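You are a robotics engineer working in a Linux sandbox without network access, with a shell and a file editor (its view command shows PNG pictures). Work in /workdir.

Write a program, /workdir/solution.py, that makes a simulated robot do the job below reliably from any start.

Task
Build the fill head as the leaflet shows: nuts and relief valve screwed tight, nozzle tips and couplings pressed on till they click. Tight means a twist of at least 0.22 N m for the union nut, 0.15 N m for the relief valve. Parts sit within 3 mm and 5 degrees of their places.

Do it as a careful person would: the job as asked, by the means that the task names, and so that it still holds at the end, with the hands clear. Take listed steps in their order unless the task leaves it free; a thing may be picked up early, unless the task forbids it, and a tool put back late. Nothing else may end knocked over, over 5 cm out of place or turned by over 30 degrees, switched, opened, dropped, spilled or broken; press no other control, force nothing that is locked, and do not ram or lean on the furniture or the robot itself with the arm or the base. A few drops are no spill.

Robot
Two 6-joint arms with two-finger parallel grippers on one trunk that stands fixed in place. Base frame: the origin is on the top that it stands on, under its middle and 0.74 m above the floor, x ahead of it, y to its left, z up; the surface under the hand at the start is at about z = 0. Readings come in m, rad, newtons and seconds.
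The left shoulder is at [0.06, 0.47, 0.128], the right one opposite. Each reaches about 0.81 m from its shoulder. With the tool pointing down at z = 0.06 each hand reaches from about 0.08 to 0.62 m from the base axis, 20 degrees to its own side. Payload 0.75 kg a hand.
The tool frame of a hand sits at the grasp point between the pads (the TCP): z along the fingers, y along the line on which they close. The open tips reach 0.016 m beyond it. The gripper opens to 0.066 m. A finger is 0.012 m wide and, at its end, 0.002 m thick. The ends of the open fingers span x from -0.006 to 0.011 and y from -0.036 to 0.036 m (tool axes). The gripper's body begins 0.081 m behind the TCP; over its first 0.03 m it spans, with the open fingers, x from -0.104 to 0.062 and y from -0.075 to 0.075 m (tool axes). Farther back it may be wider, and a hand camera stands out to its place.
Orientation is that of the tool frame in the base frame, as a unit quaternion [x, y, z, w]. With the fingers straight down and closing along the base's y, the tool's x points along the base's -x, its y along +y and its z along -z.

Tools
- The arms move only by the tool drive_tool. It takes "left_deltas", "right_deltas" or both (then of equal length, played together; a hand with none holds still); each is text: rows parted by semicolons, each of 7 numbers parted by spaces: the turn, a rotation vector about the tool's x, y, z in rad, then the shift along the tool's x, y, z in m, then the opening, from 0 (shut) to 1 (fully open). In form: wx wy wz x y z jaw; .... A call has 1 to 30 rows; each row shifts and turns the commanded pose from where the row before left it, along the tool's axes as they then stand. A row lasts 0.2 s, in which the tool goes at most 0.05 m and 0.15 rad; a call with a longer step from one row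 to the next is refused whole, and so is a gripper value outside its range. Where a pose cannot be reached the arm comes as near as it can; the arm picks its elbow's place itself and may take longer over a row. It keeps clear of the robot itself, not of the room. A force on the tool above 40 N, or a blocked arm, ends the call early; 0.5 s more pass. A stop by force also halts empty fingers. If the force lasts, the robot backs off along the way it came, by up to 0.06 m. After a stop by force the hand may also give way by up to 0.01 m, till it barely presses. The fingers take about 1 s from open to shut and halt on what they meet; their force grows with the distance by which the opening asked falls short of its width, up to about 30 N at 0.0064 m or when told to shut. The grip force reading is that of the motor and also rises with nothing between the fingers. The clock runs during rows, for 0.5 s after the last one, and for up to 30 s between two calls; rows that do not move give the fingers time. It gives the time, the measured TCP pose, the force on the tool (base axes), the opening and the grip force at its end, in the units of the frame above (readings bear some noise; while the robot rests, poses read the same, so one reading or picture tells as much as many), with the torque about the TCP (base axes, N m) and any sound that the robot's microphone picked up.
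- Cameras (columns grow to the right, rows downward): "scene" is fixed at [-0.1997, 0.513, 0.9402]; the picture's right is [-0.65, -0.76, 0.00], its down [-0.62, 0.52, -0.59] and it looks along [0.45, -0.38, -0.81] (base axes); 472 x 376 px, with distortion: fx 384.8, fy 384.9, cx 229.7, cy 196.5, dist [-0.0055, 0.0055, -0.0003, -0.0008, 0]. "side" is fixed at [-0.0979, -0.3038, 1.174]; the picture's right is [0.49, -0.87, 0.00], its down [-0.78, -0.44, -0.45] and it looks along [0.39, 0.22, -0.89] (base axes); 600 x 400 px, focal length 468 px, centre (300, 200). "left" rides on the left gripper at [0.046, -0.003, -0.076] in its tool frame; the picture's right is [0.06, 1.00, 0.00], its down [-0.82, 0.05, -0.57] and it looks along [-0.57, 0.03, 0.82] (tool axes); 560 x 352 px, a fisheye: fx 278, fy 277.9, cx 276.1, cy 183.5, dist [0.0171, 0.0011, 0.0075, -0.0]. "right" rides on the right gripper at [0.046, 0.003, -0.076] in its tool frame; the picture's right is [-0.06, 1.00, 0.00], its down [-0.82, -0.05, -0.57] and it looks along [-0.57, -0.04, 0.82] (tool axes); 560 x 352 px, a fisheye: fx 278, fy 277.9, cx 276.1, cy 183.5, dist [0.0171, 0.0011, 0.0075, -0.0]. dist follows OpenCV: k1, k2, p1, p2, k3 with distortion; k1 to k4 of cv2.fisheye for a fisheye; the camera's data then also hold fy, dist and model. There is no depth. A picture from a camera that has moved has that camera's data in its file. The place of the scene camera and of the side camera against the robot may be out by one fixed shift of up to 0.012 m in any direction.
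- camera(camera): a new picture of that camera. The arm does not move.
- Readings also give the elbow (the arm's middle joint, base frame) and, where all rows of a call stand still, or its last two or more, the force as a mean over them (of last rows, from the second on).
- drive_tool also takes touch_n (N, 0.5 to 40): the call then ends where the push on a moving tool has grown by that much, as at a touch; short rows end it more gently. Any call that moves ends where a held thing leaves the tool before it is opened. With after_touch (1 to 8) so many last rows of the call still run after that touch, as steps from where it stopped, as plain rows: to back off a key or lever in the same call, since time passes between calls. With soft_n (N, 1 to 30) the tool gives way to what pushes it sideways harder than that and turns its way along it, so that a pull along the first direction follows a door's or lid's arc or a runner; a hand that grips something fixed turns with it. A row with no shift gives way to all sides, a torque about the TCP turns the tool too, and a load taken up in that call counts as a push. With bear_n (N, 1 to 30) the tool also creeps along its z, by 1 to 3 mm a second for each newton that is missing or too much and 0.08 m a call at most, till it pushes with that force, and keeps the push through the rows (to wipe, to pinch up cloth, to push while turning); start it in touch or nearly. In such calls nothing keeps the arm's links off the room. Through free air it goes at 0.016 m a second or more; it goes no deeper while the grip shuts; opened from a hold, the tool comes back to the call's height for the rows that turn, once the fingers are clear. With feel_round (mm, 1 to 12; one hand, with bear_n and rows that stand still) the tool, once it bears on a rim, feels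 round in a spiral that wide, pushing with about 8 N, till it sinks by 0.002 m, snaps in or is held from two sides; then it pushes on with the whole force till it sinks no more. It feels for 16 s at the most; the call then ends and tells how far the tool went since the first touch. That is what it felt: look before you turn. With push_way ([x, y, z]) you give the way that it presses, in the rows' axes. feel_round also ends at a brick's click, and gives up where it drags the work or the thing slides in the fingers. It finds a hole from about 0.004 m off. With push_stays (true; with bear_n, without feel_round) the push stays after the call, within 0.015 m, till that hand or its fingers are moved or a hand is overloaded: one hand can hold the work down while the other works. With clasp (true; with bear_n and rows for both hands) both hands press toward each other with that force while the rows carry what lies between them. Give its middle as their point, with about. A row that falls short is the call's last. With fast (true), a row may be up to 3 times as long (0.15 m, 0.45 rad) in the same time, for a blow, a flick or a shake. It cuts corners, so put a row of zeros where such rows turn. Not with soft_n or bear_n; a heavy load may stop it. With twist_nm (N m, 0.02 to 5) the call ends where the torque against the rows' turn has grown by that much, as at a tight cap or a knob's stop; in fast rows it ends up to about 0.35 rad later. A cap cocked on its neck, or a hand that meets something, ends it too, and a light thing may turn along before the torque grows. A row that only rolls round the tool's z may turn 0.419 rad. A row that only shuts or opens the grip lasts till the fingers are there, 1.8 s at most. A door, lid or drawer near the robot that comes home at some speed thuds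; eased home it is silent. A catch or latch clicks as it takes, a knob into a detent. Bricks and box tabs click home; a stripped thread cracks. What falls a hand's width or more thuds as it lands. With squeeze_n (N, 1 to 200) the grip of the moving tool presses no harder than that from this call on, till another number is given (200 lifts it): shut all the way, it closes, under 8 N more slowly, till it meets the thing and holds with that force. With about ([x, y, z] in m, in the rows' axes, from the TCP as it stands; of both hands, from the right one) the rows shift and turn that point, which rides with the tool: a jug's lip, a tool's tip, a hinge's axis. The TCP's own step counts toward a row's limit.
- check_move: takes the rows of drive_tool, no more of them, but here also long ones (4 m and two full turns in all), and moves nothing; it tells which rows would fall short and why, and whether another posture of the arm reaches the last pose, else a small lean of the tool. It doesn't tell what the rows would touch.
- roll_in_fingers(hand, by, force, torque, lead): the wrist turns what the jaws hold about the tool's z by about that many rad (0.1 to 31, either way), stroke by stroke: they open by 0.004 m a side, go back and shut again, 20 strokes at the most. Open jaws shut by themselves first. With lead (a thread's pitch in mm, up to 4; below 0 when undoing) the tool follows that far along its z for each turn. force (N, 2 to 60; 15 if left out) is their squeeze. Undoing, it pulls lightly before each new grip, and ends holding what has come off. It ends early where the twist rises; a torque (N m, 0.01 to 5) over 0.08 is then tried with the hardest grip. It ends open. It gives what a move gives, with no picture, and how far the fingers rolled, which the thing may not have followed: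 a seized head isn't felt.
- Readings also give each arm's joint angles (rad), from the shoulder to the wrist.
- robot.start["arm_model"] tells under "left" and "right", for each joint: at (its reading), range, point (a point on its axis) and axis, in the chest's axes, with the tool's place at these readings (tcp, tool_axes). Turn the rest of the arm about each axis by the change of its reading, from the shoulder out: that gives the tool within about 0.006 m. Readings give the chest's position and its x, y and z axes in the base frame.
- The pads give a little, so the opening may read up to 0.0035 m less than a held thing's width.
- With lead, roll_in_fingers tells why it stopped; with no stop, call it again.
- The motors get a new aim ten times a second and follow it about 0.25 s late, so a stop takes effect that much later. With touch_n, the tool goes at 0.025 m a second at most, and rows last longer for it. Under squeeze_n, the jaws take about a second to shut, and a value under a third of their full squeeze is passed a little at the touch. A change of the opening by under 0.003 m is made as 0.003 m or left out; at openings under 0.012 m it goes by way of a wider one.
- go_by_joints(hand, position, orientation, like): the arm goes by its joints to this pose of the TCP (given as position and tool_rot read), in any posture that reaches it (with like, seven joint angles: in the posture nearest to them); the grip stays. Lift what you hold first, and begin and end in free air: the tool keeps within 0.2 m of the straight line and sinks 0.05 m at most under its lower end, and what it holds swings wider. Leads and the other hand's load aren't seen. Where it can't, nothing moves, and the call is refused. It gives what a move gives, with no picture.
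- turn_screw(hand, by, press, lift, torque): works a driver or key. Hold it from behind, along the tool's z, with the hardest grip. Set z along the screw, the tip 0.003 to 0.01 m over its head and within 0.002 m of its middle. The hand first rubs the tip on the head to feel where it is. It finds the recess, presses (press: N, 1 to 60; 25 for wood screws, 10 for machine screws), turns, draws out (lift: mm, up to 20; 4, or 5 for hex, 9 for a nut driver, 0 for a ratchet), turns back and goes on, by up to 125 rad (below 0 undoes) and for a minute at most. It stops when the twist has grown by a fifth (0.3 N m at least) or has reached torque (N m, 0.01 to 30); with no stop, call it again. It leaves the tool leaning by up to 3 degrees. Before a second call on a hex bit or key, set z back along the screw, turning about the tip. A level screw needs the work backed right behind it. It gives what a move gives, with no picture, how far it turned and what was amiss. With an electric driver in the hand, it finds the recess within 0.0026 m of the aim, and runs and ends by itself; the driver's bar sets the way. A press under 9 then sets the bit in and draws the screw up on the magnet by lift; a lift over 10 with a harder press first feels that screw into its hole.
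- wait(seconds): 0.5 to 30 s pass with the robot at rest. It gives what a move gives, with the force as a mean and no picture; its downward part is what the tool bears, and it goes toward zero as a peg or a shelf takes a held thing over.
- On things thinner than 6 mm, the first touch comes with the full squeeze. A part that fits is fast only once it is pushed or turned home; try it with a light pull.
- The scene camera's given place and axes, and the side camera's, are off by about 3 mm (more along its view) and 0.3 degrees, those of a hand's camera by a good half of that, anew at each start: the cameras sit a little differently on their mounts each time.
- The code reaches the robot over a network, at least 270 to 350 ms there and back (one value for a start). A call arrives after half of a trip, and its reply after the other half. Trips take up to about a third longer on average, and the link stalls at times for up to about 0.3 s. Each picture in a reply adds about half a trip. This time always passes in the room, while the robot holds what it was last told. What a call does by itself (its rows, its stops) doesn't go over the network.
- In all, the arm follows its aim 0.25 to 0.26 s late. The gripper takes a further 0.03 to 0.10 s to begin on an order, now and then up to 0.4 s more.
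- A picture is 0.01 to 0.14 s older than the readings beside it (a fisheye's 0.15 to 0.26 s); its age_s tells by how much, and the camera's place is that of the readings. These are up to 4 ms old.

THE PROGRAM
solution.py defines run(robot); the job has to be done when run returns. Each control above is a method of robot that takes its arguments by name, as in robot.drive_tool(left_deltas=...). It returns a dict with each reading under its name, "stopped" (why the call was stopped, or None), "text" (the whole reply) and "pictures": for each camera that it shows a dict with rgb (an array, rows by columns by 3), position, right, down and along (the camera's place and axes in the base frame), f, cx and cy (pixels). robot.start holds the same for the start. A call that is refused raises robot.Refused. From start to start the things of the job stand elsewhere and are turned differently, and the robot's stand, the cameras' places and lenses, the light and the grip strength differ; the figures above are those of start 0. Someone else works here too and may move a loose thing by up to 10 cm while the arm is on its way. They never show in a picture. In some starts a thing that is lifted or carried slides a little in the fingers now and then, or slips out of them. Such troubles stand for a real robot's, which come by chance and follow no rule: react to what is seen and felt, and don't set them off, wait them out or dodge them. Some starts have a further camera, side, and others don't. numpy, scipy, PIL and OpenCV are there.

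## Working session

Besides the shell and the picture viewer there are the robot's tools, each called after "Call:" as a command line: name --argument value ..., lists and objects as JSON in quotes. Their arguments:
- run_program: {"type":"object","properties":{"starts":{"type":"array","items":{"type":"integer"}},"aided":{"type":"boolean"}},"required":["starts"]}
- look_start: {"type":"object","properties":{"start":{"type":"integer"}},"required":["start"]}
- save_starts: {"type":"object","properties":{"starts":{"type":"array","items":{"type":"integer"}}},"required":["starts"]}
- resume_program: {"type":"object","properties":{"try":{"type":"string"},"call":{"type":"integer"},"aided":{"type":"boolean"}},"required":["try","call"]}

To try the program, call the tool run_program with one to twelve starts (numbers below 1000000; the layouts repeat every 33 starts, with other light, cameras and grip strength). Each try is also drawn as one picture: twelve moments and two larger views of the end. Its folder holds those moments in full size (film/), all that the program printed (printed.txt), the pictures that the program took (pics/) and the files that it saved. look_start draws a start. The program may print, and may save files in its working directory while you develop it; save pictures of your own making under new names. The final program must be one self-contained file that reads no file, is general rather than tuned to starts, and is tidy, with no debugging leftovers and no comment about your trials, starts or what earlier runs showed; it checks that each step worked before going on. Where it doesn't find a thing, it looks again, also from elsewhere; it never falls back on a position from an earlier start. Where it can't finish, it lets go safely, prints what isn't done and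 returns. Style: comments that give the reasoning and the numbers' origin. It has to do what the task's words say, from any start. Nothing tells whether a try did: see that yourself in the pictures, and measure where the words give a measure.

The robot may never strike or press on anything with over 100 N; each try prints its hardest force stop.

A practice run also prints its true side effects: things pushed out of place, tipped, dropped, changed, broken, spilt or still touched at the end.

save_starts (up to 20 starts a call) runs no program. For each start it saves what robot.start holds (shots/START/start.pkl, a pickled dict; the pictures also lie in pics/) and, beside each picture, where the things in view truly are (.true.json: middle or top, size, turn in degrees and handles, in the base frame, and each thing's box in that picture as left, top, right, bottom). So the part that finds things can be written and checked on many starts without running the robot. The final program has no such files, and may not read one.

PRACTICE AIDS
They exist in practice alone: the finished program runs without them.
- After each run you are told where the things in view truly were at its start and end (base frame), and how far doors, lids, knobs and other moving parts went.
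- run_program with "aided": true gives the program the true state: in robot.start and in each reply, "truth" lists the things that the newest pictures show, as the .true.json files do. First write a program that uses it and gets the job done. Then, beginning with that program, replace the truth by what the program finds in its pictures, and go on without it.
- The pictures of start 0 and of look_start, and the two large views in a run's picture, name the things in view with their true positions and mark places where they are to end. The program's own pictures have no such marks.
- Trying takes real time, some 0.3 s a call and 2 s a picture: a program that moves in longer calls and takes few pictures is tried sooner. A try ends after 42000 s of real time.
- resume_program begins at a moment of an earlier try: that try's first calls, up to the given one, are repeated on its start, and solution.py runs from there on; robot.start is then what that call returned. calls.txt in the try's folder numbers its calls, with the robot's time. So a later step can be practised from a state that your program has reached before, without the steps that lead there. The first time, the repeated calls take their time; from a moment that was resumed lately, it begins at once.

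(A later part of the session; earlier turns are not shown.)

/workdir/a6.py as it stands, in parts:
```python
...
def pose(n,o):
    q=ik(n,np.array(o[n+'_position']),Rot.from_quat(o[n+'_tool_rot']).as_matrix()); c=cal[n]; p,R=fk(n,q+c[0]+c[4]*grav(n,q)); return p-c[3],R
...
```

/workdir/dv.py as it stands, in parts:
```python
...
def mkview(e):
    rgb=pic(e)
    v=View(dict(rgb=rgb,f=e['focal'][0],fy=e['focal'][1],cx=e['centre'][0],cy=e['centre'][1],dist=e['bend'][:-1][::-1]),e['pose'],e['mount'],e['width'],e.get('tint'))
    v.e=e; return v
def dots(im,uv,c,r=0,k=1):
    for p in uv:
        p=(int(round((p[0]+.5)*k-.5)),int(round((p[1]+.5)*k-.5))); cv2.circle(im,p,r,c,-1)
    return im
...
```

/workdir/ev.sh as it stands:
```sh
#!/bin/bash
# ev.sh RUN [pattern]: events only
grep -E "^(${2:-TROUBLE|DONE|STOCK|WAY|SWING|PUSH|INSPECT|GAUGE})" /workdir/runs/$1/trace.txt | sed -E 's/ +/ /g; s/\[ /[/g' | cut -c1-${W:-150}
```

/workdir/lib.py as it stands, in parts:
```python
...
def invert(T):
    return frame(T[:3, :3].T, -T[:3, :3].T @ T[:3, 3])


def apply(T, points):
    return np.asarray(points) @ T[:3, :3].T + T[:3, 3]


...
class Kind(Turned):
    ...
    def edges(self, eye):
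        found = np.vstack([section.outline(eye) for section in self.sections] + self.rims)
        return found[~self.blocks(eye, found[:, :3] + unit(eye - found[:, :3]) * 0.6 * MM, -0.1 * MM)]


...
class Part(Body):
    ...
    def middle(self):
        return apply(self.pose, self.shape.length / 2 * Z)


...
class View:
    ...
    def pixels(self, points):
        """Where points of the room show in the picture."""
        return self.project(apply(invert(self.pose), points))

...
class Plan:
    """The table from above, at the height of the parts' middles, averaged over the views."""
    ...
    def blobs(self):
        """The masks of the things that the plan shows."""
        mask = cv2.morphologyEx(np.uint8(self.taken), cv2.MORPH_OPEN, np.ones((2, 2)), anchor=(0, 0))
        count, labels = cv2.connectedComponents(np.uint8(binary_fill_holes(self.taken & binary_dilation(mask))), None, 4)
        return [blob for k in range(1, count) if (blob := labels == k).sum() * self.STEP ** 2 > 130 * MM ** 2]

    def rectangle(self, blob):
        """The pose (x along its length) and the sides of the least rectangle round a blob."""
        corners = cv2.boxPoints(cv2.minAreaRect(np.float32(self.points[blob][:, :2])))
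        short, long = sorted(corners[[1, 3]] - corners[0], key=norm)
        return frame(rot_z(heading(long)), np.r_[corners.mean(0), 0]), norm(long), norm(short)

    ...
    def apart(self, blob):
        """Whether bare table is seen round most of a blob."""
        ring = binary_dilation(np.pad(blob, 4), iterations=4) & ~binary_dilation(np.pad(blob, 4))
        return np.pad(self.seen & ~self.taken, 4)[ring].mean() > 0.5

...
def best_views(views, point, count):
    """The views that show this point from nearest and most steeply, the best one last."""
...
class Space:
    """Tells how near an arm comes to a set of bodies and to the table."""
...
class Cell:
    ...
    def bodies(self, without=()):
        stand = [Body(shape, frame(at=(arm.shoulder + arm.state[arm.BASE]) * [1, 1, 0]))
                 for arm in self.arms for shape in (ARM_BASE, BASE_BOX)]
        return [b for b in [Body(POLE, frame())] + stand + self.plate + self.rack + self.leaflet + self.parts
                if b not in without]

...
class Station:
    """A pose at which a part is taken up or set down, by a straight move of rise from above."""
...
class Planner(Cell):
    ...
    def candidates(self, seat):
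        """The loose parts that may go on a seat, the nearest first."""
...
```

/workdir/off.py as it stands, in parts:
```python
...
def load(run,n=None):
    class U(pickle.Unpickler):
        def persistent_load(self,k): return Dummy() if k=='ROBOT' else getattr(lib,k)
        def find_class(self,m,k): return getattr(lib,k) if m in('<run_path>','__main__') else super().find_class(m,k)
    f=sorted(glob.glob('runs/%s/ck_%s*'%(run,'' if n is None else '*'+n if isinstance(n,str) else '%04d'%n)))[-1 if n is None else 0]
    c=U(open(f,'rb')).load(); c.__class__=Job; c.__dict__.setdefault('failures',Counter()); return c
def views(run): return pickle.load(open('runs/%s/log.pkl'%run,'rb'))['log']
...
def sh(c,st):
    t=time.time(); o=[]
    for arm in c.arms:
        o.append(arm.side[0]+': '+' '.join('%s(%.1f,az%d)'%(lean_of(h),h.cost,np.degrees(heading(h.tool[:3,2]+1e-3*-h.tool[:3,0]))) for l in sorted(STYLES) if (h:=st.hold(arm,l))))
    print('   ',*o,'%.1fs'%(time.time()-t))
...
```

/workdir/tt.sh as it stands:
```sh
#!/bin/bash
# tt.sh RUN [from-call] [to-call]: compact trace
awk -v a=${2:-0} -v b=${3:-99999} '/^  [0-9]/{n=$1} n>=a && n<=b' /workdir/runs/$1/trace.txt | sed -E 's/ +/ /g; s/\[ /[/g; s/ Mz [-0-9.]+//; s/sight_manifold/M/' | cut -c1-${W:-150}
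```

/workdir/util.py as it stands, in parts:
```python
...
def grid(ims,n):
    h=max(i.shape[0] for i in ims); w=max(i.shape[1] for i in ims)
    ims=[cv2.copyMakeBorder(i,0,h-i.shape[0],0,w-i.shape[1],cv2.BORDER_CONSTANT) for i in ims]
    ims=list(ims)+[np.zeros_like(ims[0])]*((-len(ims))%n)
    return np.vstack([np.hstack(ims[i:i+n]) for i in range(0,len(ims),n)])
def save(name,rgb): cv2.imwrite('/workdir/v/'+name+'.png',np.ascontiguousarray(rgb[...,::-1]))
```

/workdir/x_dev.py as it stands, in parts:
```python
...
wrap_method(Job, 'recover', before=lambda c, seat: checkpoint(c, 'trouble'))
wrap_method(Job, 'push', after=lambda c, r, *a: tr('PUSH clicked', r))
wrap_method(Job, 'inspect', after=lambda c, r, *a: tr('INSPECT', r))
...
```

Call:
run_program --starts '[1,2,3,4]'

```text
start 1: the program ran to its end; ended at 2589 s after 1096 calls; force stops 0; side effects: none; picture: runs/038_start1/film.png
truly, at the start (base frame, m): fill tube middle [0.394, 0.243, 0.066], turned -83.0 degrees; can bell middle [0.497, -0.078, 0.015], turned -26.0 degrees; fill tube middle [0.4, 0.198, 0.066], turned -83.0 degrees; can bell middle [0.624, -0.383, 0.015], turned 72.0 degrees; fill tube middle [0.405, 0.153, 0.066], turned -83.0 degrees; can bell middle [0.195, -0.282, 0.015], turned 90.0 degrees; fill tube middle [0.411, 0.109, 0.066], turned -83.0 degrees; can bell middle [0.418, -0.443, 0.015], turned -29.0 degrees; union nut middle [0.337, 0.364, 0.009], turned 98.0 degrees; nozzle tip middle [0.401, -0.279, 0.009], turned 45.0 degrees; union nut middle [0.224, -0.039, 0.009], turned -154.0 degrees; nozzle tip middle [0.202, -0.456, 0.009], turned -120.0 degrees; union nut middle [0.479, 0.016, 0.009], turned -5.0 degrees; nozzle tip middle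 [0.094, -0.283, 0.009], turned 106.0 degrees; union nut middle [0.285, 0.25, 0.009], turned -71.0 degrees; nozzle tip middle [0.595, -0.314, 0.009], turned -84.0 degrees
truly, at the end (base frame, m): fill tube middle [0.332, 0.025, 0.102], turned -116.0 degrees; can bell middle [0.332, -0.114, 0.081], turned -11.0 degrees; fill tube middle [0.332, -0.045, 0.102], turned -147.0 degrees; can bell middle [0.332, 0.026, 0.081], turned 135.0 degrees; fill tube middle [0.332, -0.115, 0.102], turned -151.0 degrees; can bell middle [0.332, -0.185, 0.081], turned 83.0 degrees; fill tube middle [0.332, -0.185, 0.102], turned 167.0 degrees; can bell middle [0.332, -0.045, 0.081], turned 38.0 degrees; union nut middle [0.332, 0.025, 0.057], turned -71.0 degrees; nozzle tip middle [0.332, -0.185, 0.16], turned 11.0 degrees; union nut middle [0.332, -0.185, 0.057], turned -93.0 degrees; nozzle tip middle [0.331, 0.025, 0.16], turned -118.0 degrees; union nut middle [0.332, -0.115, 0.057], turned -47.0 degrees; nozzle tip middle [0.332, -0.115, 0.16], turned -24.0 degrees; union nut middle [0.332, -0.045, 0.057], turned 95.0 degrees; nozzle tip middle [0.332, -0.046, 0.16], turned -25.0 degrees
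The fill head is complete.

start 2: the program ran to its end; ended at 2647 s after 1202 calls; force stops 0; side effects: none; picture: runs/038_start2/film.png
truly, at the start (base frame, m): fill tube middle [0.297, 0.315, 0.066], turned -73.0 degrees; can bell middle [0.505, -0.102, 0.015], turned -71.0 degrees; fill tube middle [0.31, 0.273, 0.066], turned -73.0 degrees; can bell middle [0.254, -0.508, 0.015], turned -115.0 degrees; fill tube middle [0.323, 0.23, 0.066], turned -73.0 degrees; can bell middle [0.232, -0.421, 0.015], turned 64.0 degrees; fill tube middle [0.337, 0.187, 0.066], turned -73.0 degrees; can bell middle [0.544, -0.538, 0.015], turned 27.0 degrees; union nut middle [0.217, -0.03, 0.009], turned -2.0 degrees; nozzle tip middle [0.395, -0.311, 0.009], turned -60.0 degrees; union nut middle [0.377, -0.015, 0.009], turned 69.0 degrees; nozzle tip middle [0.398, -0.192, 0.009], turned -15.0 degrees; union nut middle [0.42, 0.08, 0.009], turned -43.0 degrees; nozzle tip middle [0.284, -0.322, 0.009], turned -157.0 degrees; union nut middle [0.562, 0.271, 0.009], turned -47.0 degrees; nozzle tip middle [0.324, -0.477, 0.009], turned -99.0 degrees
truly, at the end (base frame, m): fill tube middle [0.332, 0.025, 0.102], turned -107.0 degrees; can bell middle [0.332, -0.184, 0.081], turned -63.0 degrees; fill tube middle [0.332, -0.045, 0.102], turned -151.0 degrees; can bell middle [0.332, -0.045, 0.081], turned -43.0 degrees; fill tube middle [0.332, -0.115, 0.102], turned 135.0 degrees; can bell middle [0.332, -0.114, 0.081], turned 99.0 degrees; fill tube middle [0.332, -0.185, 0.102], turned 149.0 degrees; can bell middle [0.331, 0.025, 0.081], turned 97.0 degrees; union nut middle [0.332, -0.185, 0.057], turned -1.0 degrees; nozzle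 tip middle [0.332, -0.185, 0.16], turned 30.0 degrees; union nut middle [0.332, -0.045, 0.057], turned 14.0 degrees; nozzle tip middle [0.332, -0.115, 0.16], turned -33.0 degrees; union nut middle [0.332, -0.115, 0.057], turned 23.0 degrees; nozzle tip middle [0.332, -0.045, 0.16], turned 46.0 degrees; union nut middle [0.332, 0.025, 0.057], turned -90.0 degrees; nozzle tip middle [0.332, 0.025, 0.16], turned -11.0 degrees
The fill head is complete.

start 3: the program ran to its end; ended at 1528 s after 654 calls; force stops 0; side effects: none; picture: runs/038_start3/film.png
truly, at the start (base frame, m): fill tube middle [0.271, 0.404, 0.066], turned -55.0 degrees; can bell middle [0.334, -0.272, 0.015], turned 2.0 degrees; fill tube middle [0.297, 0.367, 0.066], turned -55.0 degrees; can bell middle [0.46, -0.369, 0.015], turned -5.0 degrees; fill tube middle [0.322, 0.329, 0.066], turned -55.0 degrees; can bell middle [0.41, -0.04, 0.015], turned 29.0 degrees; fill tube middle [0.348, 0.292, 0.066], turned -55.0 degrees; can bell middle [0.578, -0.209, 0.015], turned 25.0 degrees; union nut middle [0.129, 0.009, 0.009], turned 180.0 degrees; nozzle tip middle [0.131, -0.138, 0.009], turned -81.0 degrees; union nut middle [0.435, 0.228, 0.009], turned -121.0 degrees; nozzle tip middle [0.192, -0.126, 0.009], turned 73.0 degrees; union nut middle [0.403, 0.037, 0.009], turned -120.0 degrees; nozzle tip middle [0.538, -0.322, 0.009], turned 169.0 degrees; union nut middle [0.444, 0.373, 0.009], turned 77.0 degrees; nozzle tip middle [0.463, -0.431, 0.009], turned 34.0 degrees
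truly, at the end (base frame, m): fill tube middle [0.271, 0.404, 0.066], turned -55.0 degrees; can bell middle [0.334, -0.272, 0.015], turned 2.0 degrees; fill tube middle [0.297, 0.367, 0.066], turned -55.0 degrees; can bell middle [0.46, -0.369, 0.015], turned -5.0 degrees; fill tube middle [0.322, 0.329, 0.066], turned -55.0 degrees; can bell middle [0.43, -0.094, 0.015], turned -30.0 degrees; fill tube middle [0.348, 0.292, 0.066], turned -55.0 degrees; can bell middle [0.578, -0.209, 0.015], turned 25.0 degrees; union nut middle [0.129, 0.009, 0.009], turned 180.0 degrees; nozzle tip middle [0.131, -0.138, 0.009], turned -81.0 degrees; union nut middle [0.435, 0.228, 0.009], turned -121.0 degrees; nozzle tip middle [0.192, -0.126, 0.009], turned 73.0 degrees; union nut middle [0.403, 0.037, 0.009], turned -120.0 degrees; nozzle tip middle [0.538, -0.322, 0.009], turned 169.0 degrees; union nut middle [0.444, 0.373, 0.009], turned 77.0 degrees; nozzle tip middle [0.463, -0.431, 0.009], turned 34.0 degrees
relief valve: the relief valve is not where it was
relief valve: the relief valve has slipped out of the fingers
relief valve: there is no relief valve that a hand can bring
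relief valve: there is no relief valve that a hand can bring
relief valve: there is no relief valve that a hand can bring
  return _methods._mean(a, axis=axis, dtype=dtype,
  ret = um.true_divide(
relief valve: there is no relief valve that a hand can bring
relief valve: there is no relief valve that a hand can bring
relief valve: there is no relief valve that a hand can bring
Not done: relief valve, fill tube 4, fill tube 3, fill tube 2, fill tube 1, union nut 4, union nut 3, union nut 2, union nut 1, can bell 4, can bell 3, can bell 2, can bell 1, nozzle tip 4, nozzle tip 3, nozzle tip 2, nozzle tip 1, grey coupling on GAS, black coupling on BEER

start 4: the program ran to its end; ended at 2367 s after 983 calls; force stops 0; side effects: fh bell is still touched; picture: runs/038_start4/film.png
truly, at the start (base frame, m): fill tube middle [0.335, 0.479, 0.066], turned -70.0 degrees; can bell middle [0.353, 0.124, 0.015], turned -21.0 degrees; fill tube middle [0.351, 0.436, 0.066], turned -70.0 degrees; can bell middle [0.483, -0.402, 0.015], turned 0.0 degrees; fill tube middle [0.367, 0.394, 0.066], turned -70.0 degrees; can bell middle [0.376, -0.11, 0.015], turned -7.0 degrees; fill tube middle [0.382, 0.352, 0.066], turned -70.0 degrees; can bell middle [0.371, -0.332, 0.015], turned -16.0 degrees; union nut middle [0.387, 0.263, 0.009], turned -100.0 degrees; nozzle tip middle [0.244, -0.174, 0.009], turned 147.0 degrees; union nut middle [0.233, 0.319, 0.009], turned -7.0 degrees; nozzle tip middle [0.08, -0.008, 0.009], turned 79.0 degrees; union nut middle [0.096, 0.153, 0.009], turned -26.0 degrees; nozzle tip middle [0.461, -0.154, 0.009], turned -65.0 degrees; union nut middle [0.221, 0.485, 0.009], turned -42.0 degrees; nozzle tip middle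 [0.343, -0.179, 0.009], turned -48.0 degrees
truly, at the end (base frame, m): fill tube middle [0.282, 0.175, 0.102], turned -116.0 degrees; can bell middle [0.282, 0.034, 0.081], turned -68.0 degrees; fill tube middle [0.282, 0.105, 0.102], turned -153.0 degrees; can bell middle [0.484, -0.402, 0.057], turned 0.0 degrees; fill tube middle [0.282, 0.035, 0.102], turned -91.0 degrees; can bell middle [0.282, -0.035, 0.081], turned 7.0 degrees; fill tube middle [0.282, -0.035, 0.102], turned -73.0 degrees; can bell middle [0.282, 0.105, 0.081], turned 34.0 degrees; union nut middle [0.282, 0.035, 0.057], turned 145.0 degrees; nozzle tip middle [0.244, -0.174, 0.009], turned 147.0 degrees; union nut middle [0.282, 0.105, 0.057], turned 106.0 degrees; nozzle tip middle [0.08, -0.008, 0.009], turned 79.0 degrees; union nut middle [0.282, -0.035, 0.057], turned -19.0 degrees; nozzle tip middle [0.461, -0.154, 0.009], turned -65.0 degrees; union nut middle [0.282, 0.175, 0.057], turned 8.0 degrees; nozzle tip middle [0.343, -0.179, 0.009], turned -48.0 degrees
union nut 4: the union nut has slipped out of the fingers
  return _methods._mean(a, axis=axis, dtype=dtype,
  ret = um.true_divide(
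union nut 3: the union nut has slipped out of the fingers
union nut 1: the union nut is not where it was
can bell 1: no free way for the right arm
can bell 1: no free way for the right arm
can bell 1: no free way for the right arm
can bell 1: no free way for the right arm
can bell 1: no free way for the right arm
can bell 1: no free way for the right arm
can bell 1: no free way for the right arm
can bell 1: no free way for the right arm
no free way for the right arm
no free way for the right arm
no free way for the right arm
Not done: can bell 1, nozzle tip 4, nozzle tip 3, nozzle tip 2, nozzle tip 1, grey coupling on GAS, black coupling on BEER
```

View /workdir/runs/038_start1/film.png

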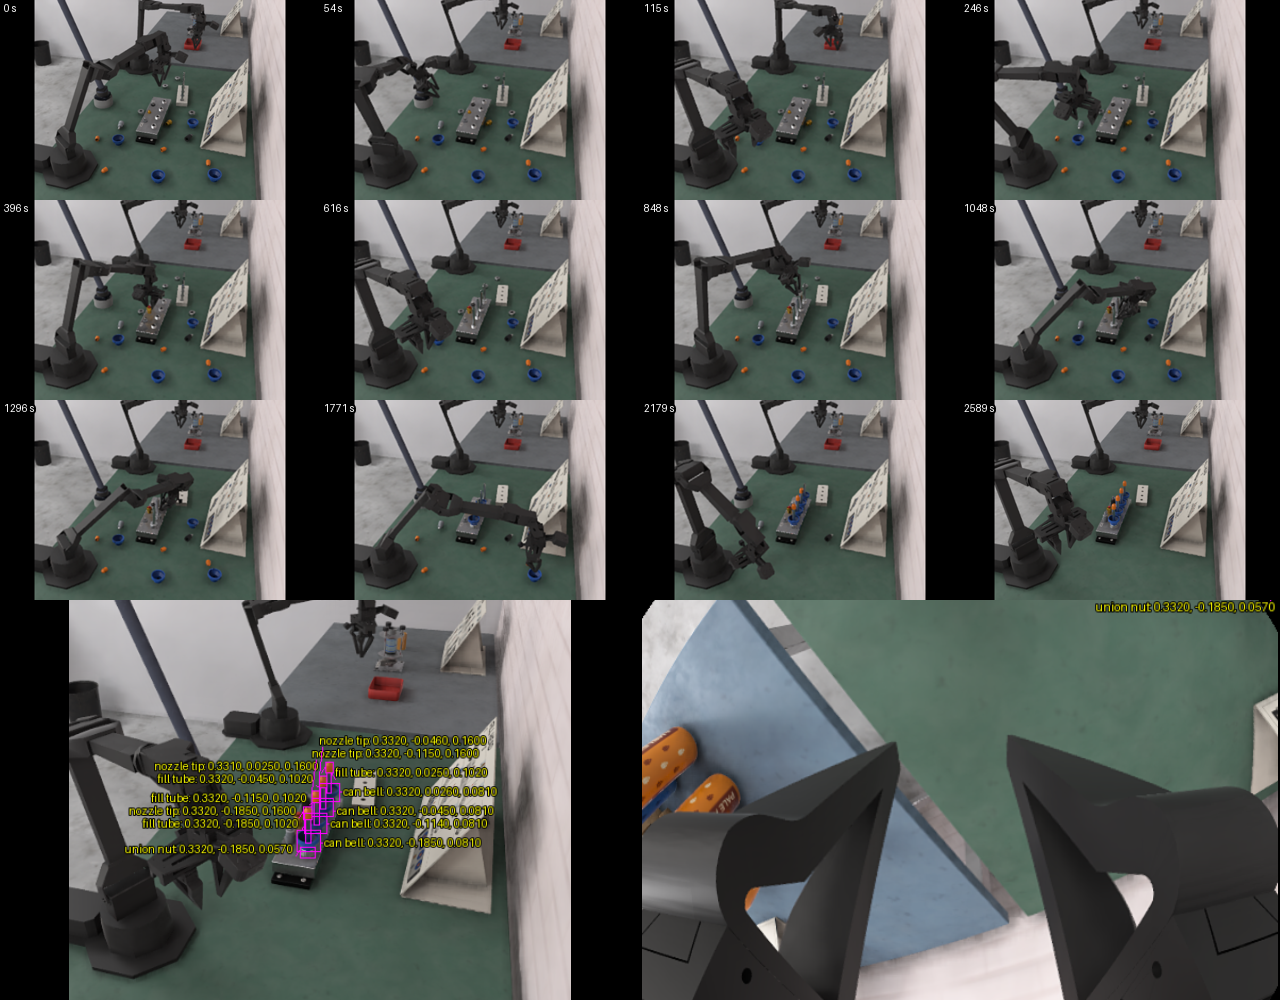

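```bash
cd /workdir; ./ev.sh 038_start3 'TROUBLE|STOCK|WAY|INSPECT' | head -12; ./tt.sh 038_start3 190 215 | head -40; ./ev.sh 038_start4 'TROUBLE|STOCK|INSPECT|WAY can'| head -14; ls -l --time-style=+%T runs/038_start1/ck* | awk '{print $6,$7}' | sed 's/runs.*ck_//' | tr '\n' ' '
```

```text
STOCK 106 239s views 14..48 missing [] rack 1 leaflet 2
WAY relief valve [232. -272. 12.] r-62(1.3+1.6)
TROUBLE the relief valve is not where it was < sight_loose take bring step assemble
STOCK 183 409s views 50..85 missing [] rack 1 leaflet 2
WAY relief valve [293. -274. 12.] r-106(1.0+0.6) > l-62(1.7+1.6)
WAY relief valve [178. 104. 13.] l-62(1.7+1.6)
TROUBLE the relief valve has slipped out of the fingers < check_load send follow travel go_to
STOCK 284 632s views 92..127 missing [] rack 1 leaflet 2
WAY relief valve [380. 181. 12.] NONE
TROUBLE there is no relief valve that a hand can bring < bring step assemble run run
STOCK 358 811s views 128..163 missing [] rack 1 leaflet 2
WAY relief valve [380. 181. 12.] NONE
 190 427s r [295 -276 61] off [-0.4 -0.7 -1.6] w24.8 g33 F [0 0 -6] 
 v87 held n25 q0.50/0.42 pad [0. 0.3 -2.3] lean 0.5 
 192 432s r [180 103 61] off [0.1 -0.4 0.3] w24.8 g33 F [1 3 3] 
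 v88 M n32 sh0.78 q0.76 d [2.6 1.8 1.4] ax [-0.5 -0.2 -0. ]
 v88 held n25 q0.48/0.31 
 194 435s r [178 103 25] off [-2.2 0.2 0.8] w24.8 g32 F [0 4 3] 
 195 436s r [178 104 23] off [-1.9 1.2 5. ] w24.8 g33 F [0 -1 11] 
 196 437s r [179 105 23] off [-1.6 2. 7. ] w24.8 g33 F [0 1 11] 
 197 439s r [179 104 19] off [-0.7 1.3 2.9] w35.7 g0 F [1 1 10] 
 198 441s r [179 104 58] off [-0.1 0.1 -2.8] w35.7 g0 F [-1 -2 -6] 
 v89 M n30 sh0.81 q0.75 d [0.4 0.1 0. ] ax [-0.1 -0. -0. ]
 v89 sight_loose n36 sh0.58 q0.47 d [-2.3 4. 0.1] ax [0.2 -0. 0.4]
WAY relief valve [178. 104. 13.] l-62(1.7+1.6)
 201 450s r [301 -602 273] off [0.6 -2.2 3. ] w35.7 g0 F [7 -4 6] 
 202 455s l [177 114 60] off [-0.4 -0.3 -0.8] w35.9 g0 F [1 0 3] 
 v90 M n36 sh0.82 q0.72 d [1.4 -0.6 2.1] ax [-0.4 0.1 -0. ]
 v90 sight_loose n57 sh0.86 q0.74 d [0.6 -0.6 -1.5] ax [-1. -0. 0.4]
 204 458s l [178 114 25] off [0.3 0.5 0.3] w35.9 g0 F [1 0 3] 
 205 459s l [177 113 21] off [-0. -0.1 0.7] w35.9 g0 F [1 -2 4] 
 206 461s l [177 113 20] off [-0.4 0. -0.2] w24.8 g33 F [1 1 5] 
 207 463s l [177 112 61] off [-1. -1. 0.2] w24.8 g33 F [-1 -1 -7] 
 v91 held n61 q0.86/0.85 pad [-0. 0.3 0.3] lean 0.2 
TROUBLE the relief valve has slipped out of the fingers < check_load send follow travel go_to
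 209 470s l [295 26 118] off [0. 0. 0.] w0.0 g25 F [-1 5 -1] stopped in row 23 (left hand): the held thing left the tool; the commanded pose is now th
=== checkpoint 209 trouble
 210 471s l [295 26 118] off [0.1 0.1 0.1] w35.9 g0 F [0 -3 1] 
 211 479s l [240 200 231] off [-0.5 0.4 0.9] w65.9 g0 F [4 -6 2] 
 v92 M n165 sh1.00 q0.96 d [0.8 0.5 0.1] ax [-0.1 -0.1 -0. ]
 213 483s l [240 200 230] off [0.2 -0. 0.4] w65.9 g0 F [-4 5 -4] 
 v93 M n262 sh0.98 q0.91 d [-1. 0.1 0.3] ax [0. -0. -0.]
 215 488s l [240 200 230] off [0.2 0.3 -0.2] w65.9 g0 F [5 -5 3] 
 v94 M n107 sh1.00 q0.95 d [0.4 -0.2 -0.3] ax [-0.1 -0. -0. ]
STOCK 105 250s views 14..47 missing [] rack 1 leaflet 1
TROUBLE the union nut has slipped out of the fingers < check_load send follow glide take
STOCK 341 782s views 82..113 missing [] rack 1 leaflet 1
TROUBLE the union nut has slipped out of the fingers < check_load send follow glide take
STOCK 503 1195s views 131..164 missing [] rack 1 leaflet 1
TROUBLE the union nut is not where it was < sight_loose take bring step assemble
STOCK 775 1870s views 202..235 missing [] rack 1 leaflet 1
WAY can bell 4 [374. -107. 15.] r0(0.1+0.1)
WAY can bell 3 [350. 127. 16.] l0(0.1+0.0)
WAY can bell 2 [368. -329. 15.] r0(0.1+0.1) > l0(0.0+0.0)
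WAY can bell 2 [140. 39. 15.] l0(0.0+0.0)
WAY can bell 1 [480. -398. 16.] r-52(3.1+0.8) > l62(0.1+1.5)
TROUBLE no free way for the right arm < route travel go_to lay_down put_down
TROUBLE no free way for the right arm < route travel go_to lay_down put_down
04:36:25 0105_survey.pkl 04:38:50 0177_relief_valve.pkl 04:39:24 0201_fill_tube_4.pkl 04:39:57 0223_fill_tube_3.pkl 04:40:25 0242_fill_tube_2.pkl 04:40:53 0265_fill_tube_1.pkl 04:44:08 0343_union_nut_4.pkl 04:47:47 0444_union_nut_3.pkl 04:52:35 0585_union_nut_2.pkl 04:55:42 0653_union_nut_1.pkl 04:56:25 0680_can_bell_4.pkl 04:57:16 0710_can_bell_3.pkl 04:57:59 0734_can_bell_2.pkl 04:59:00 0770_can_bell_1.pkl 05:01:16 0831_nozzle_tip_4.pkl 05:02:44 0873_nozzle_tip_3.pkl 05:04:14 0915_nozzle_tip_2.pkl 05:06:45 0970_nozzle_tip_1.pkl 05:08:51 1027_grey_coupling_on_GAS.pkl 05:11:24 coupling_on_BEER.pkl 
```

```bash
cd /workdir; cat > pl.py <<'E'
# pl.py RUN a b [ck] : plan of views a..b with blobs
from off import *
def planpic(c,V,k=1.0,known=None):
    P=Plan(V,c.bodies(c.leaflet+c.rack+[p for p in c.parts if p.state!='fitted']) if known is None else known); im=np.clip(P.rgb,0,255).astype(np.uint8)
    im=cv2.resize(im,None,fx=k,fy=k,interpolation=cv2.INTER_CUBIC)
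    for b in P.blobs():
        cs,_=cv2.findContours(cv2.resize(np.uint8(b),None,fx=k,fy=k,interpolation=cv2.INTER_NEAREST),cv2.RETR_EXTERNAL,cv2.CHAIN_APPROX_NONE); cv2.drawContours(im,cs,-1,(255,0,255) if P.apart(b) else (255,255,0),1)
    return P,np.ascontiguousarray(im[::-1,::-1])
if __name__=='__main__':
    ims=[]
    for arg in sys.argv[1:]:
        run,a,b=arg.split(':'); c=load(run); c.parts=[]; V=[mkview(e) for e in views(run)[int(a):int(b)+1]]
        P,im=planpic(c,V,1.2); ims.append(im)
        print([(np.round(r[0][:2,3]*1e3).tolist(),round(r[1]*1e3),round(r[2]*1e3)) for b in P.blobs() if (r:=P.rectangle(b))[1]>0.1])
    util.save('m',util.grid(ims,2))
E
python pl.py 038_start4:14:47 038_start3:92:127
```

```text
[([319.0, -51.0], 1378, 798), ([355.0, 417.0], 198, 66)]
[([319.0, -640.0], 798, 200), ([-67.0, -211.0], 386, 26), ([-67.0, 209.0], 390, 26), ([127.0, 469.0], 202, 98), ([318.0, 346.0], 197, 68), ([618.0, 80.0], 439, 202)]
```

View /workdir/v/m.png

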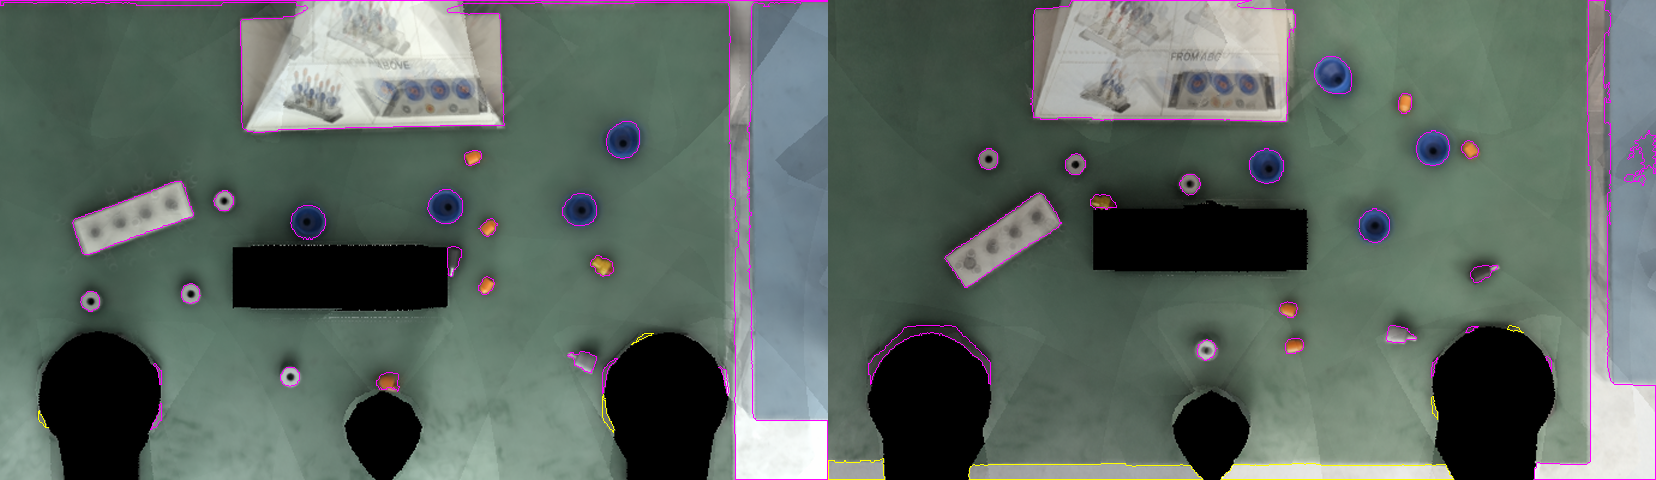

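```bash
cd /workdir; python - <<'E'
from off import *
c=load('038_start3',284); p=c.candidates(c.seats[0])[0]; print(c.manifold[:3,3],p.pose)
st=Station(c,Space(c.bodies([p])),p.shape,p.pose,0.04); sh(c,st)
V=[mkview(e) for e in views('038_start3')[92:128]]; B=best_views(V,p.middle(),4); ims=[]
for v in B:
    uv=v.pixels(p.middle()); im=np.clip(v.rgb,0,255).astype(np.uint8); im=cv2.resize(im,None,fx=4,fy=4,interpolation=cv2.INTER_CUBIC)
    e=p.shape.edges(apply(invert(p.pose),v.pose[:3,3])); dots(im,v.pixels(apply(p.pose,e[:,:3])),(255,0,255),1,4)
    im=np.pad(im,((200,200),(200,200),(0,0))); u,w=(uv*4).astype(int); ims.append(im[w:w+400,u:u+400])
util.save('m',util.grid(ims,4))
E
```

```text
[0.32 0.02 0.  ] [[-0.    0.96 -0.29  0.38]
 [-0.   -0.29 -0.96  0.2 ]
 [-1.    0.    0.    0.01]
 [ 0.    0.    0.    1.  ]]
    l:  r:  0.1s
```

View /workdir/v/m.png

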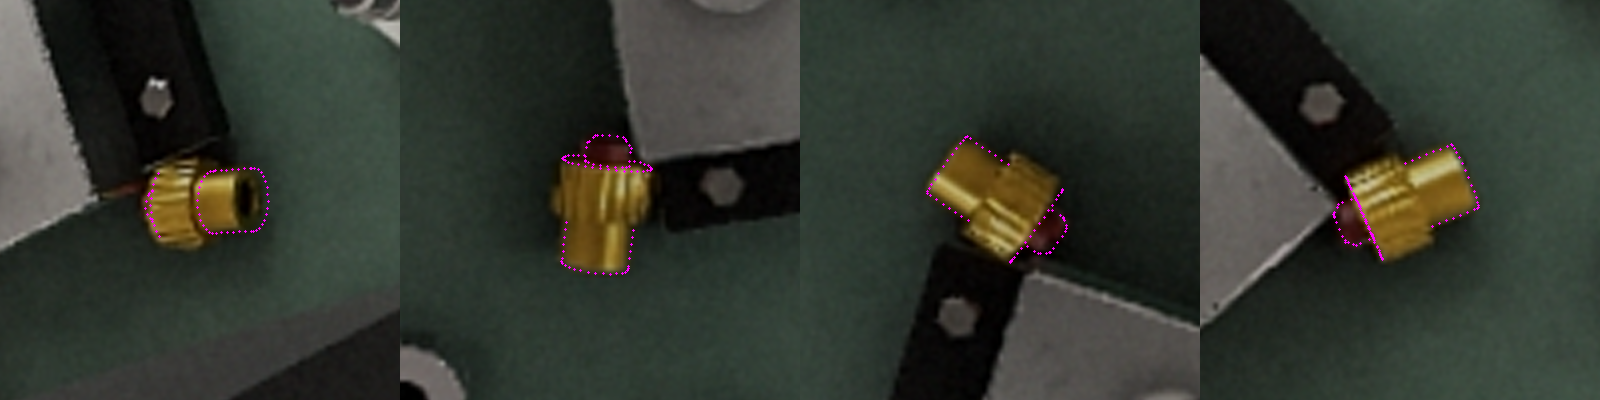

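```bash
cd /workdir; for s in 1 2 4; do echo "== $s"; ./ev.sh 038_start$s 'WAY|SWING|PUSH|DONE' | sed -E 's/WAY [a-zA-Z0-9 ]+\[[^]]*\]//; s/\([0-9.+]*\)//g; s/PUSH clicked /P/; s/DONE (relief|fill|union|can|nozzle) /| /; s/ [0-9]+s$/;/' | tr '\n' ' ' | sed 's/  */ /g' | cut -c1-1500; echo; done; grep -h "torque" runs/038_start1/trace.txt | sed -E 's/ +/ /g' | cut -c1-230 | head -4; grep -c SLID runs/038_start*/trace.txt; grep -h -o "heard: [a-z ,]*" runs/038_start*/trace.txt | sort | uniq -c
```

```text
== 1
 rE > l-62 l-62 SWING right lean 0 [579. 255. 417.] | valve 177; r-45 | tube 4 201; l-37 | tube 3 223; l-25 | tube 2 242; l-12 | tube 1 265; r-25 SWING right lean -30 [552. 348. 450.] | nut 4 343; r-25 SWING right lean -45 [195. 150. 171.] | nut 3 444; l-25 SWING right lean -37 [546. 519. 525.] | nut 2 585; l-25 SWING left lean -37 [381. 183. 282.] | nut 1 653; r0 | bell 4 680; r-12 | bell 3 710; r0 | bell 2 734; r-12 | bell 1 770; r-90 > l-52 > r0 l-52 > r0 r0 PTrue | tip 4 831; r-52 > r0 r0 PTrue | tip 3 873; r-52 > r0 r0 PTrue | tip 2 915; rE > l-52 > l-12 l-52 > l-12 l-12 PTrue | tip 1 970; r90 > r37 > r0 r37 > r0 r0 PTrue DONE grey coupling on GAS 1027; r-90 > l37 > l0 l37 > l0 l0 PTrue DONE black coupling on BEER 1094; 

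== 2
 r62 SWING right lean 0 [582. 258. 420.] | valve 156; l-52 | tube 4 212; l-37 | tube 3 238; l-25 | tube 2 258; l-12 | tube 1 279; r12 > r-25 r-25 SWING right lean -30 [552. 348. 450.] | nut 4 365; r-37 SWING right lean -45 [195. 150. 171.] | nut 3 463; r-25 SWING right lean -37 [546. 519. 525.] | nut 2 599; l-25 SWING left lean -37 [381. 180. 282.] | nut 1 668; r-12 | bell 4 696; r0 | bell 3 726; r0 | bell 2 758; r-12 | bell 1 800; r-76 > l-52 > r0 r37 > r0 r90 > r37 > r0 r0 PTrue | tip 4 871; l-52 > r0 r0 PTrue | tip 3 922; r37 > r0 r0 PTrue | tip 2 961; r-52 > l0 l0 PTrue | tip 1 1001; r90 > r37 > r0 r37 > r0 r0 PTrue DONE grey coupling on GAS 1115; r37 > r0 r0 PTrue DONE black coupling on BEER 1200; 

== 4
 r62 SWING right lean 0 [594. 270. 432.] | valve 178; l-12 | tube 4 197; l-12 | tube 3 218; l-12 | tube 2 241; l-12 | tube 1 261; r-25 l-25 SWING right lean -30 [552. 348. 450.] | nut 4 422; l-25 l-37 SWING left lean -37 [561. 519. 540.] | nut 3 613; l-37 SWING left lean -45 [210. 150. 180.] | nut 2 701; l37 l-37 SWING left lean -30 [372. 168. 270.] | nut 1 846; r0 | bell 4 896; l0 | bell 3 926; r0 > l0 l0 | bell 2 971; r-52 > l62 

 171 436s r [283 -81 79] off [0. 0. 0.] w24.8 g33 F [0 2 1] Mz -0.26 stopped in row 18 (right hand): the torque grew by the amount asked; the commanded pose is now the measured one
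 174 445s r [284 -81 77] off [0. 0. 0.] w24.5 g33 F [0 0 2] Mz -0.07 stopped in row 8 (right hand): the torque grew by the amount asked; the commanded pose is now the measured one
 337 811s r [ 334 -189 70] off [0. 0. 0.] w33.2 g32 F [-4 -1 -5] Mz -0.35 stopped in row 14 (right hand): the torque grew by the amount asked; the commanded pose is now the measured one
 340 817s r [ 336 -186 71] off [0. 0. 0.] w32.5 g33 F [-6 -6 -4] Mz -0.43 stopped in row 4 (right hand): the torque grew by the amount asked; the commanded pose is now the measured one
runs/038_start1/trace.txt:1
runs/038_start2/trace.txt:10
runs/038_start3/trace.txt:0
runs/038_start4/trace.txt:0
     12 heard: snap
```

```bash
cd /workdir; grep -B1 SLID runs/038_start2/trace.txt | grep -v '^--' | sed -E 's/ +/ /g; s/Mz.*//' | cut -c1-110 | grep held; ./tt.sh 038_start2 1040 1085 | cut -c1-100
```

```text
 v218 held n19 q0.16/0.40 SLID
 v219 held n15 q0.15/0.40 SLID
 v220 held n19 q0.13/0.39 SLID
 v221 held n19 q0.14/0.39 SLID
 v222 held n13 q0.15/0.38 SLID
 v223 held n16 q0.14/0.38 SLID
 v224 held n19 q0.15/0.35 SLID
 v225 held n16 q0.15/0.38 SLID
 v226 held n21 q0.16/0.38 SLID
 v235 held n65 q0.42/0.58 pad [ 0.1 0. -0.1] lean -1.0 SLID
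 1040 2384s r [120 -116 63] off [0.4 0.4 1.2] w34.3 g0 F [0 1 4] 
 v215 M n16 sh1.00 q0.90 d [0.4 -0.7 -0.7] ax [-0.1 0.2 -0. ]
 v215 sight_loose n113 sh0.94 q0.79 d [0.7 -0.8 -0.5] ax [-0.1 0.4 -0. ]
 1042 2386s r [119 -117 26] off [-1. -0.4 0.3] w34.3 g0 F [0 1 4] 
 1043 2388s r [120 -116 27] off [-0.1 0.4 0.8] w34.3 g0 F [0 1 2] 
 1044 2389s r [120 -116 22] off [-0.3 0.1 0.2] w34.3 g0 F [0 1 4] 
 1045 2391s r [120 -116 22] off [-0.3 -0.1 -0.2] w23.8 g31 F [0 0 7] 
 1046 2393s r [120 -116 60] off [-0.5 0.4 -1.6] w23.8 g31 F [0 -1 -6] 
 v216 held n106 q0.62/0.62 pad [0.7 0.4 0.9] lean 0.3 
 1048 2398s r [275 -147 101] off [1.1 1.1 0.3] w23.8 g31 F [1 1 4] 
 1049 2399s r [274 -148 91] off [0.2 -0.3 0.9] w23.8 g31 F [0 1 4] 
 v217 M n42 sh0.98 q0.82 d [0.2 0.3 -0.7] ax [-0. 0.1 -0. ]
 v217 held n96 q0.53/0.53 
 1051 2402s r [274 -149 90] off [-0.6 -0.8 -0. ] w23.8 g31 F [1 2 5] 
 1052 2403s r [275 -147 90] off [1.2 0.8 -0.1] w23.8 g31 F [1 2 4] 
 1053 2405s r [275 -149 89] off [0.5 -1.3 -1.3] w23.8 g31 F [1 2 3] 
 1054 2407s r [272 -149 92] off [-1.8 -0.5 1.6] w23.8 g31 F [0 3 4] 
 1055 2408s r [274 -148 86] off [-0. -0.1 1.6] w23.8 g31 F [0 0 10] 
 1056 2409s r [275 -149 84] off [1. -0.8 5.9] w23.8 g31 F [-1 -4 19] 
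 1057 2411s r [276 -150 83] off [2. -1.5 6.3] w23.6 g31 F [-1 -4 19] 
 1058 2412s r [276 -150 81] off [1.8 -1.7 5.1] w23.5 g31 F [-1 -4 17] 
 1059 2413s r [276 -150 79] off [1.7 -1.8 5.9] w23.4 g31 F [-2 -5 22] 
 1060 2414s r [276 -150 79] off [1.7 -1.8 7.1] w23.4 g31 F [-2 -5 25] 
 1061 2416s r [275 -149 89] off [1. -1. -1.] w23.4 g31 F [1 2 -3] 
 v218 M n41 sh0.98 q0.82 d [0.1 0.7 0.6] ax [-0.1 -0. -0. ]
 v218 held n19 q0.16/0.40 SLID
 1063 2418s r [274 -148 88] off [-0.5 0.3 -2.4] w23.4 g31 F [1 1 4] 
 1064 2420s r [274 -147 90] off [-0.3 1.3 -0.1] w23.4 g31 F [0 1 3] 
 1065 2421s r [275 -148 91] off [0.6 -0.3 1.2] w23.4 g31 F [1 1 3] 
 1066 2423s r [275 -150 90] off [1.1 -1.5 -0.1] w23.4 g31 F [1 1 4] 
 v219 M n43 sh0.98 q0.87 d [0.1 -0.2 -0. ] ax [-0.1 0.1 -0. ]
 v219 held n15 q0.15/0.40 SLID
 1068 2425s r [274 -148 90] off [-0.2 -0.1 0.2] w23.4 g31 F [0 1 3] 
 v220 M n44 sh1.00 q0.89 d [-0.1 -0.1 0. ] ax [-0. 0.1 -0. ]
 v220 held n19 q0.13/0.39 SLID
 1070 2428s r [274 -148 89] off [-0.5 0. -1.2] w23.4 g31 F [0 2 4] 
 1071 2429s r [275 -149 91] off [0.7 -0.5 0.5] w23.4 g31 F [0 1 2] 
 1072 2431s r [274 -148 93] off [-0.6 0.6 2.3] w23.4 g31 F [0 1 4] 
 1073 2432s r [274 -147 92] off [0. 0.7 1.8] w23.4 g32 F [0 1 3] 
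 1074 2434s r [274 -148 86] off [-0.1 0.2 1.4] w23.4 g31 F [1 2 12] 
 1075 2435s r [276 -147 85] off [1.7 1.2 7. ] w23.4 g31 F [-1 0 21] 
 1076 2437s r [274 -148 89] off [0.3 0.9 -1.7] w23.4 g32 F [-1 0 -6] 
 v221 M n40 sh1.00 q0.89 d [0. 0.3 0.3] ax [-0. -0. -0.]
 v221 held n19 q0.14/0.39 SLID
 1078 2439s r [272 -149 90] off [-2.2 0.3 -0.2] w23.4 g31 F [2 1 3] 
 1079 2440s r [273 -150 89] off [-1.2 -0.2 -1.5] w23.4 g31 F [0 2 4] 
 1080 2442s r [275 -149 90] off [0.8 0.1 0.2] w23.4 g31 F [1 1 3] 
 1081 2444s r [274 -148 90] off [0.5 1. -0.4] w23.4 g31 F [1 2 4] 
 v222 M n42 sh1.00 q0.90 d [0.2 -0.3 -0. ] ax [-0. 0.1 -0. ]
 v222 held n13 q0.15/0.38 SLID
 1083 2446s r [274 -150 91] off [0.3 -0.3 0.7] w23.4 g31 F [-1 2 3] 
 v223 M n45 sh1.00 q0.91 d [-0. 0.1 -0.2] ax [-0. 0. -0.]
 v223 held n16 q0.14/0.38 SLID
 1085 2448s r [274 -149 89] off [-0.2 0.3 -0.9] w23.4 g31 F [0 2 4] 
```

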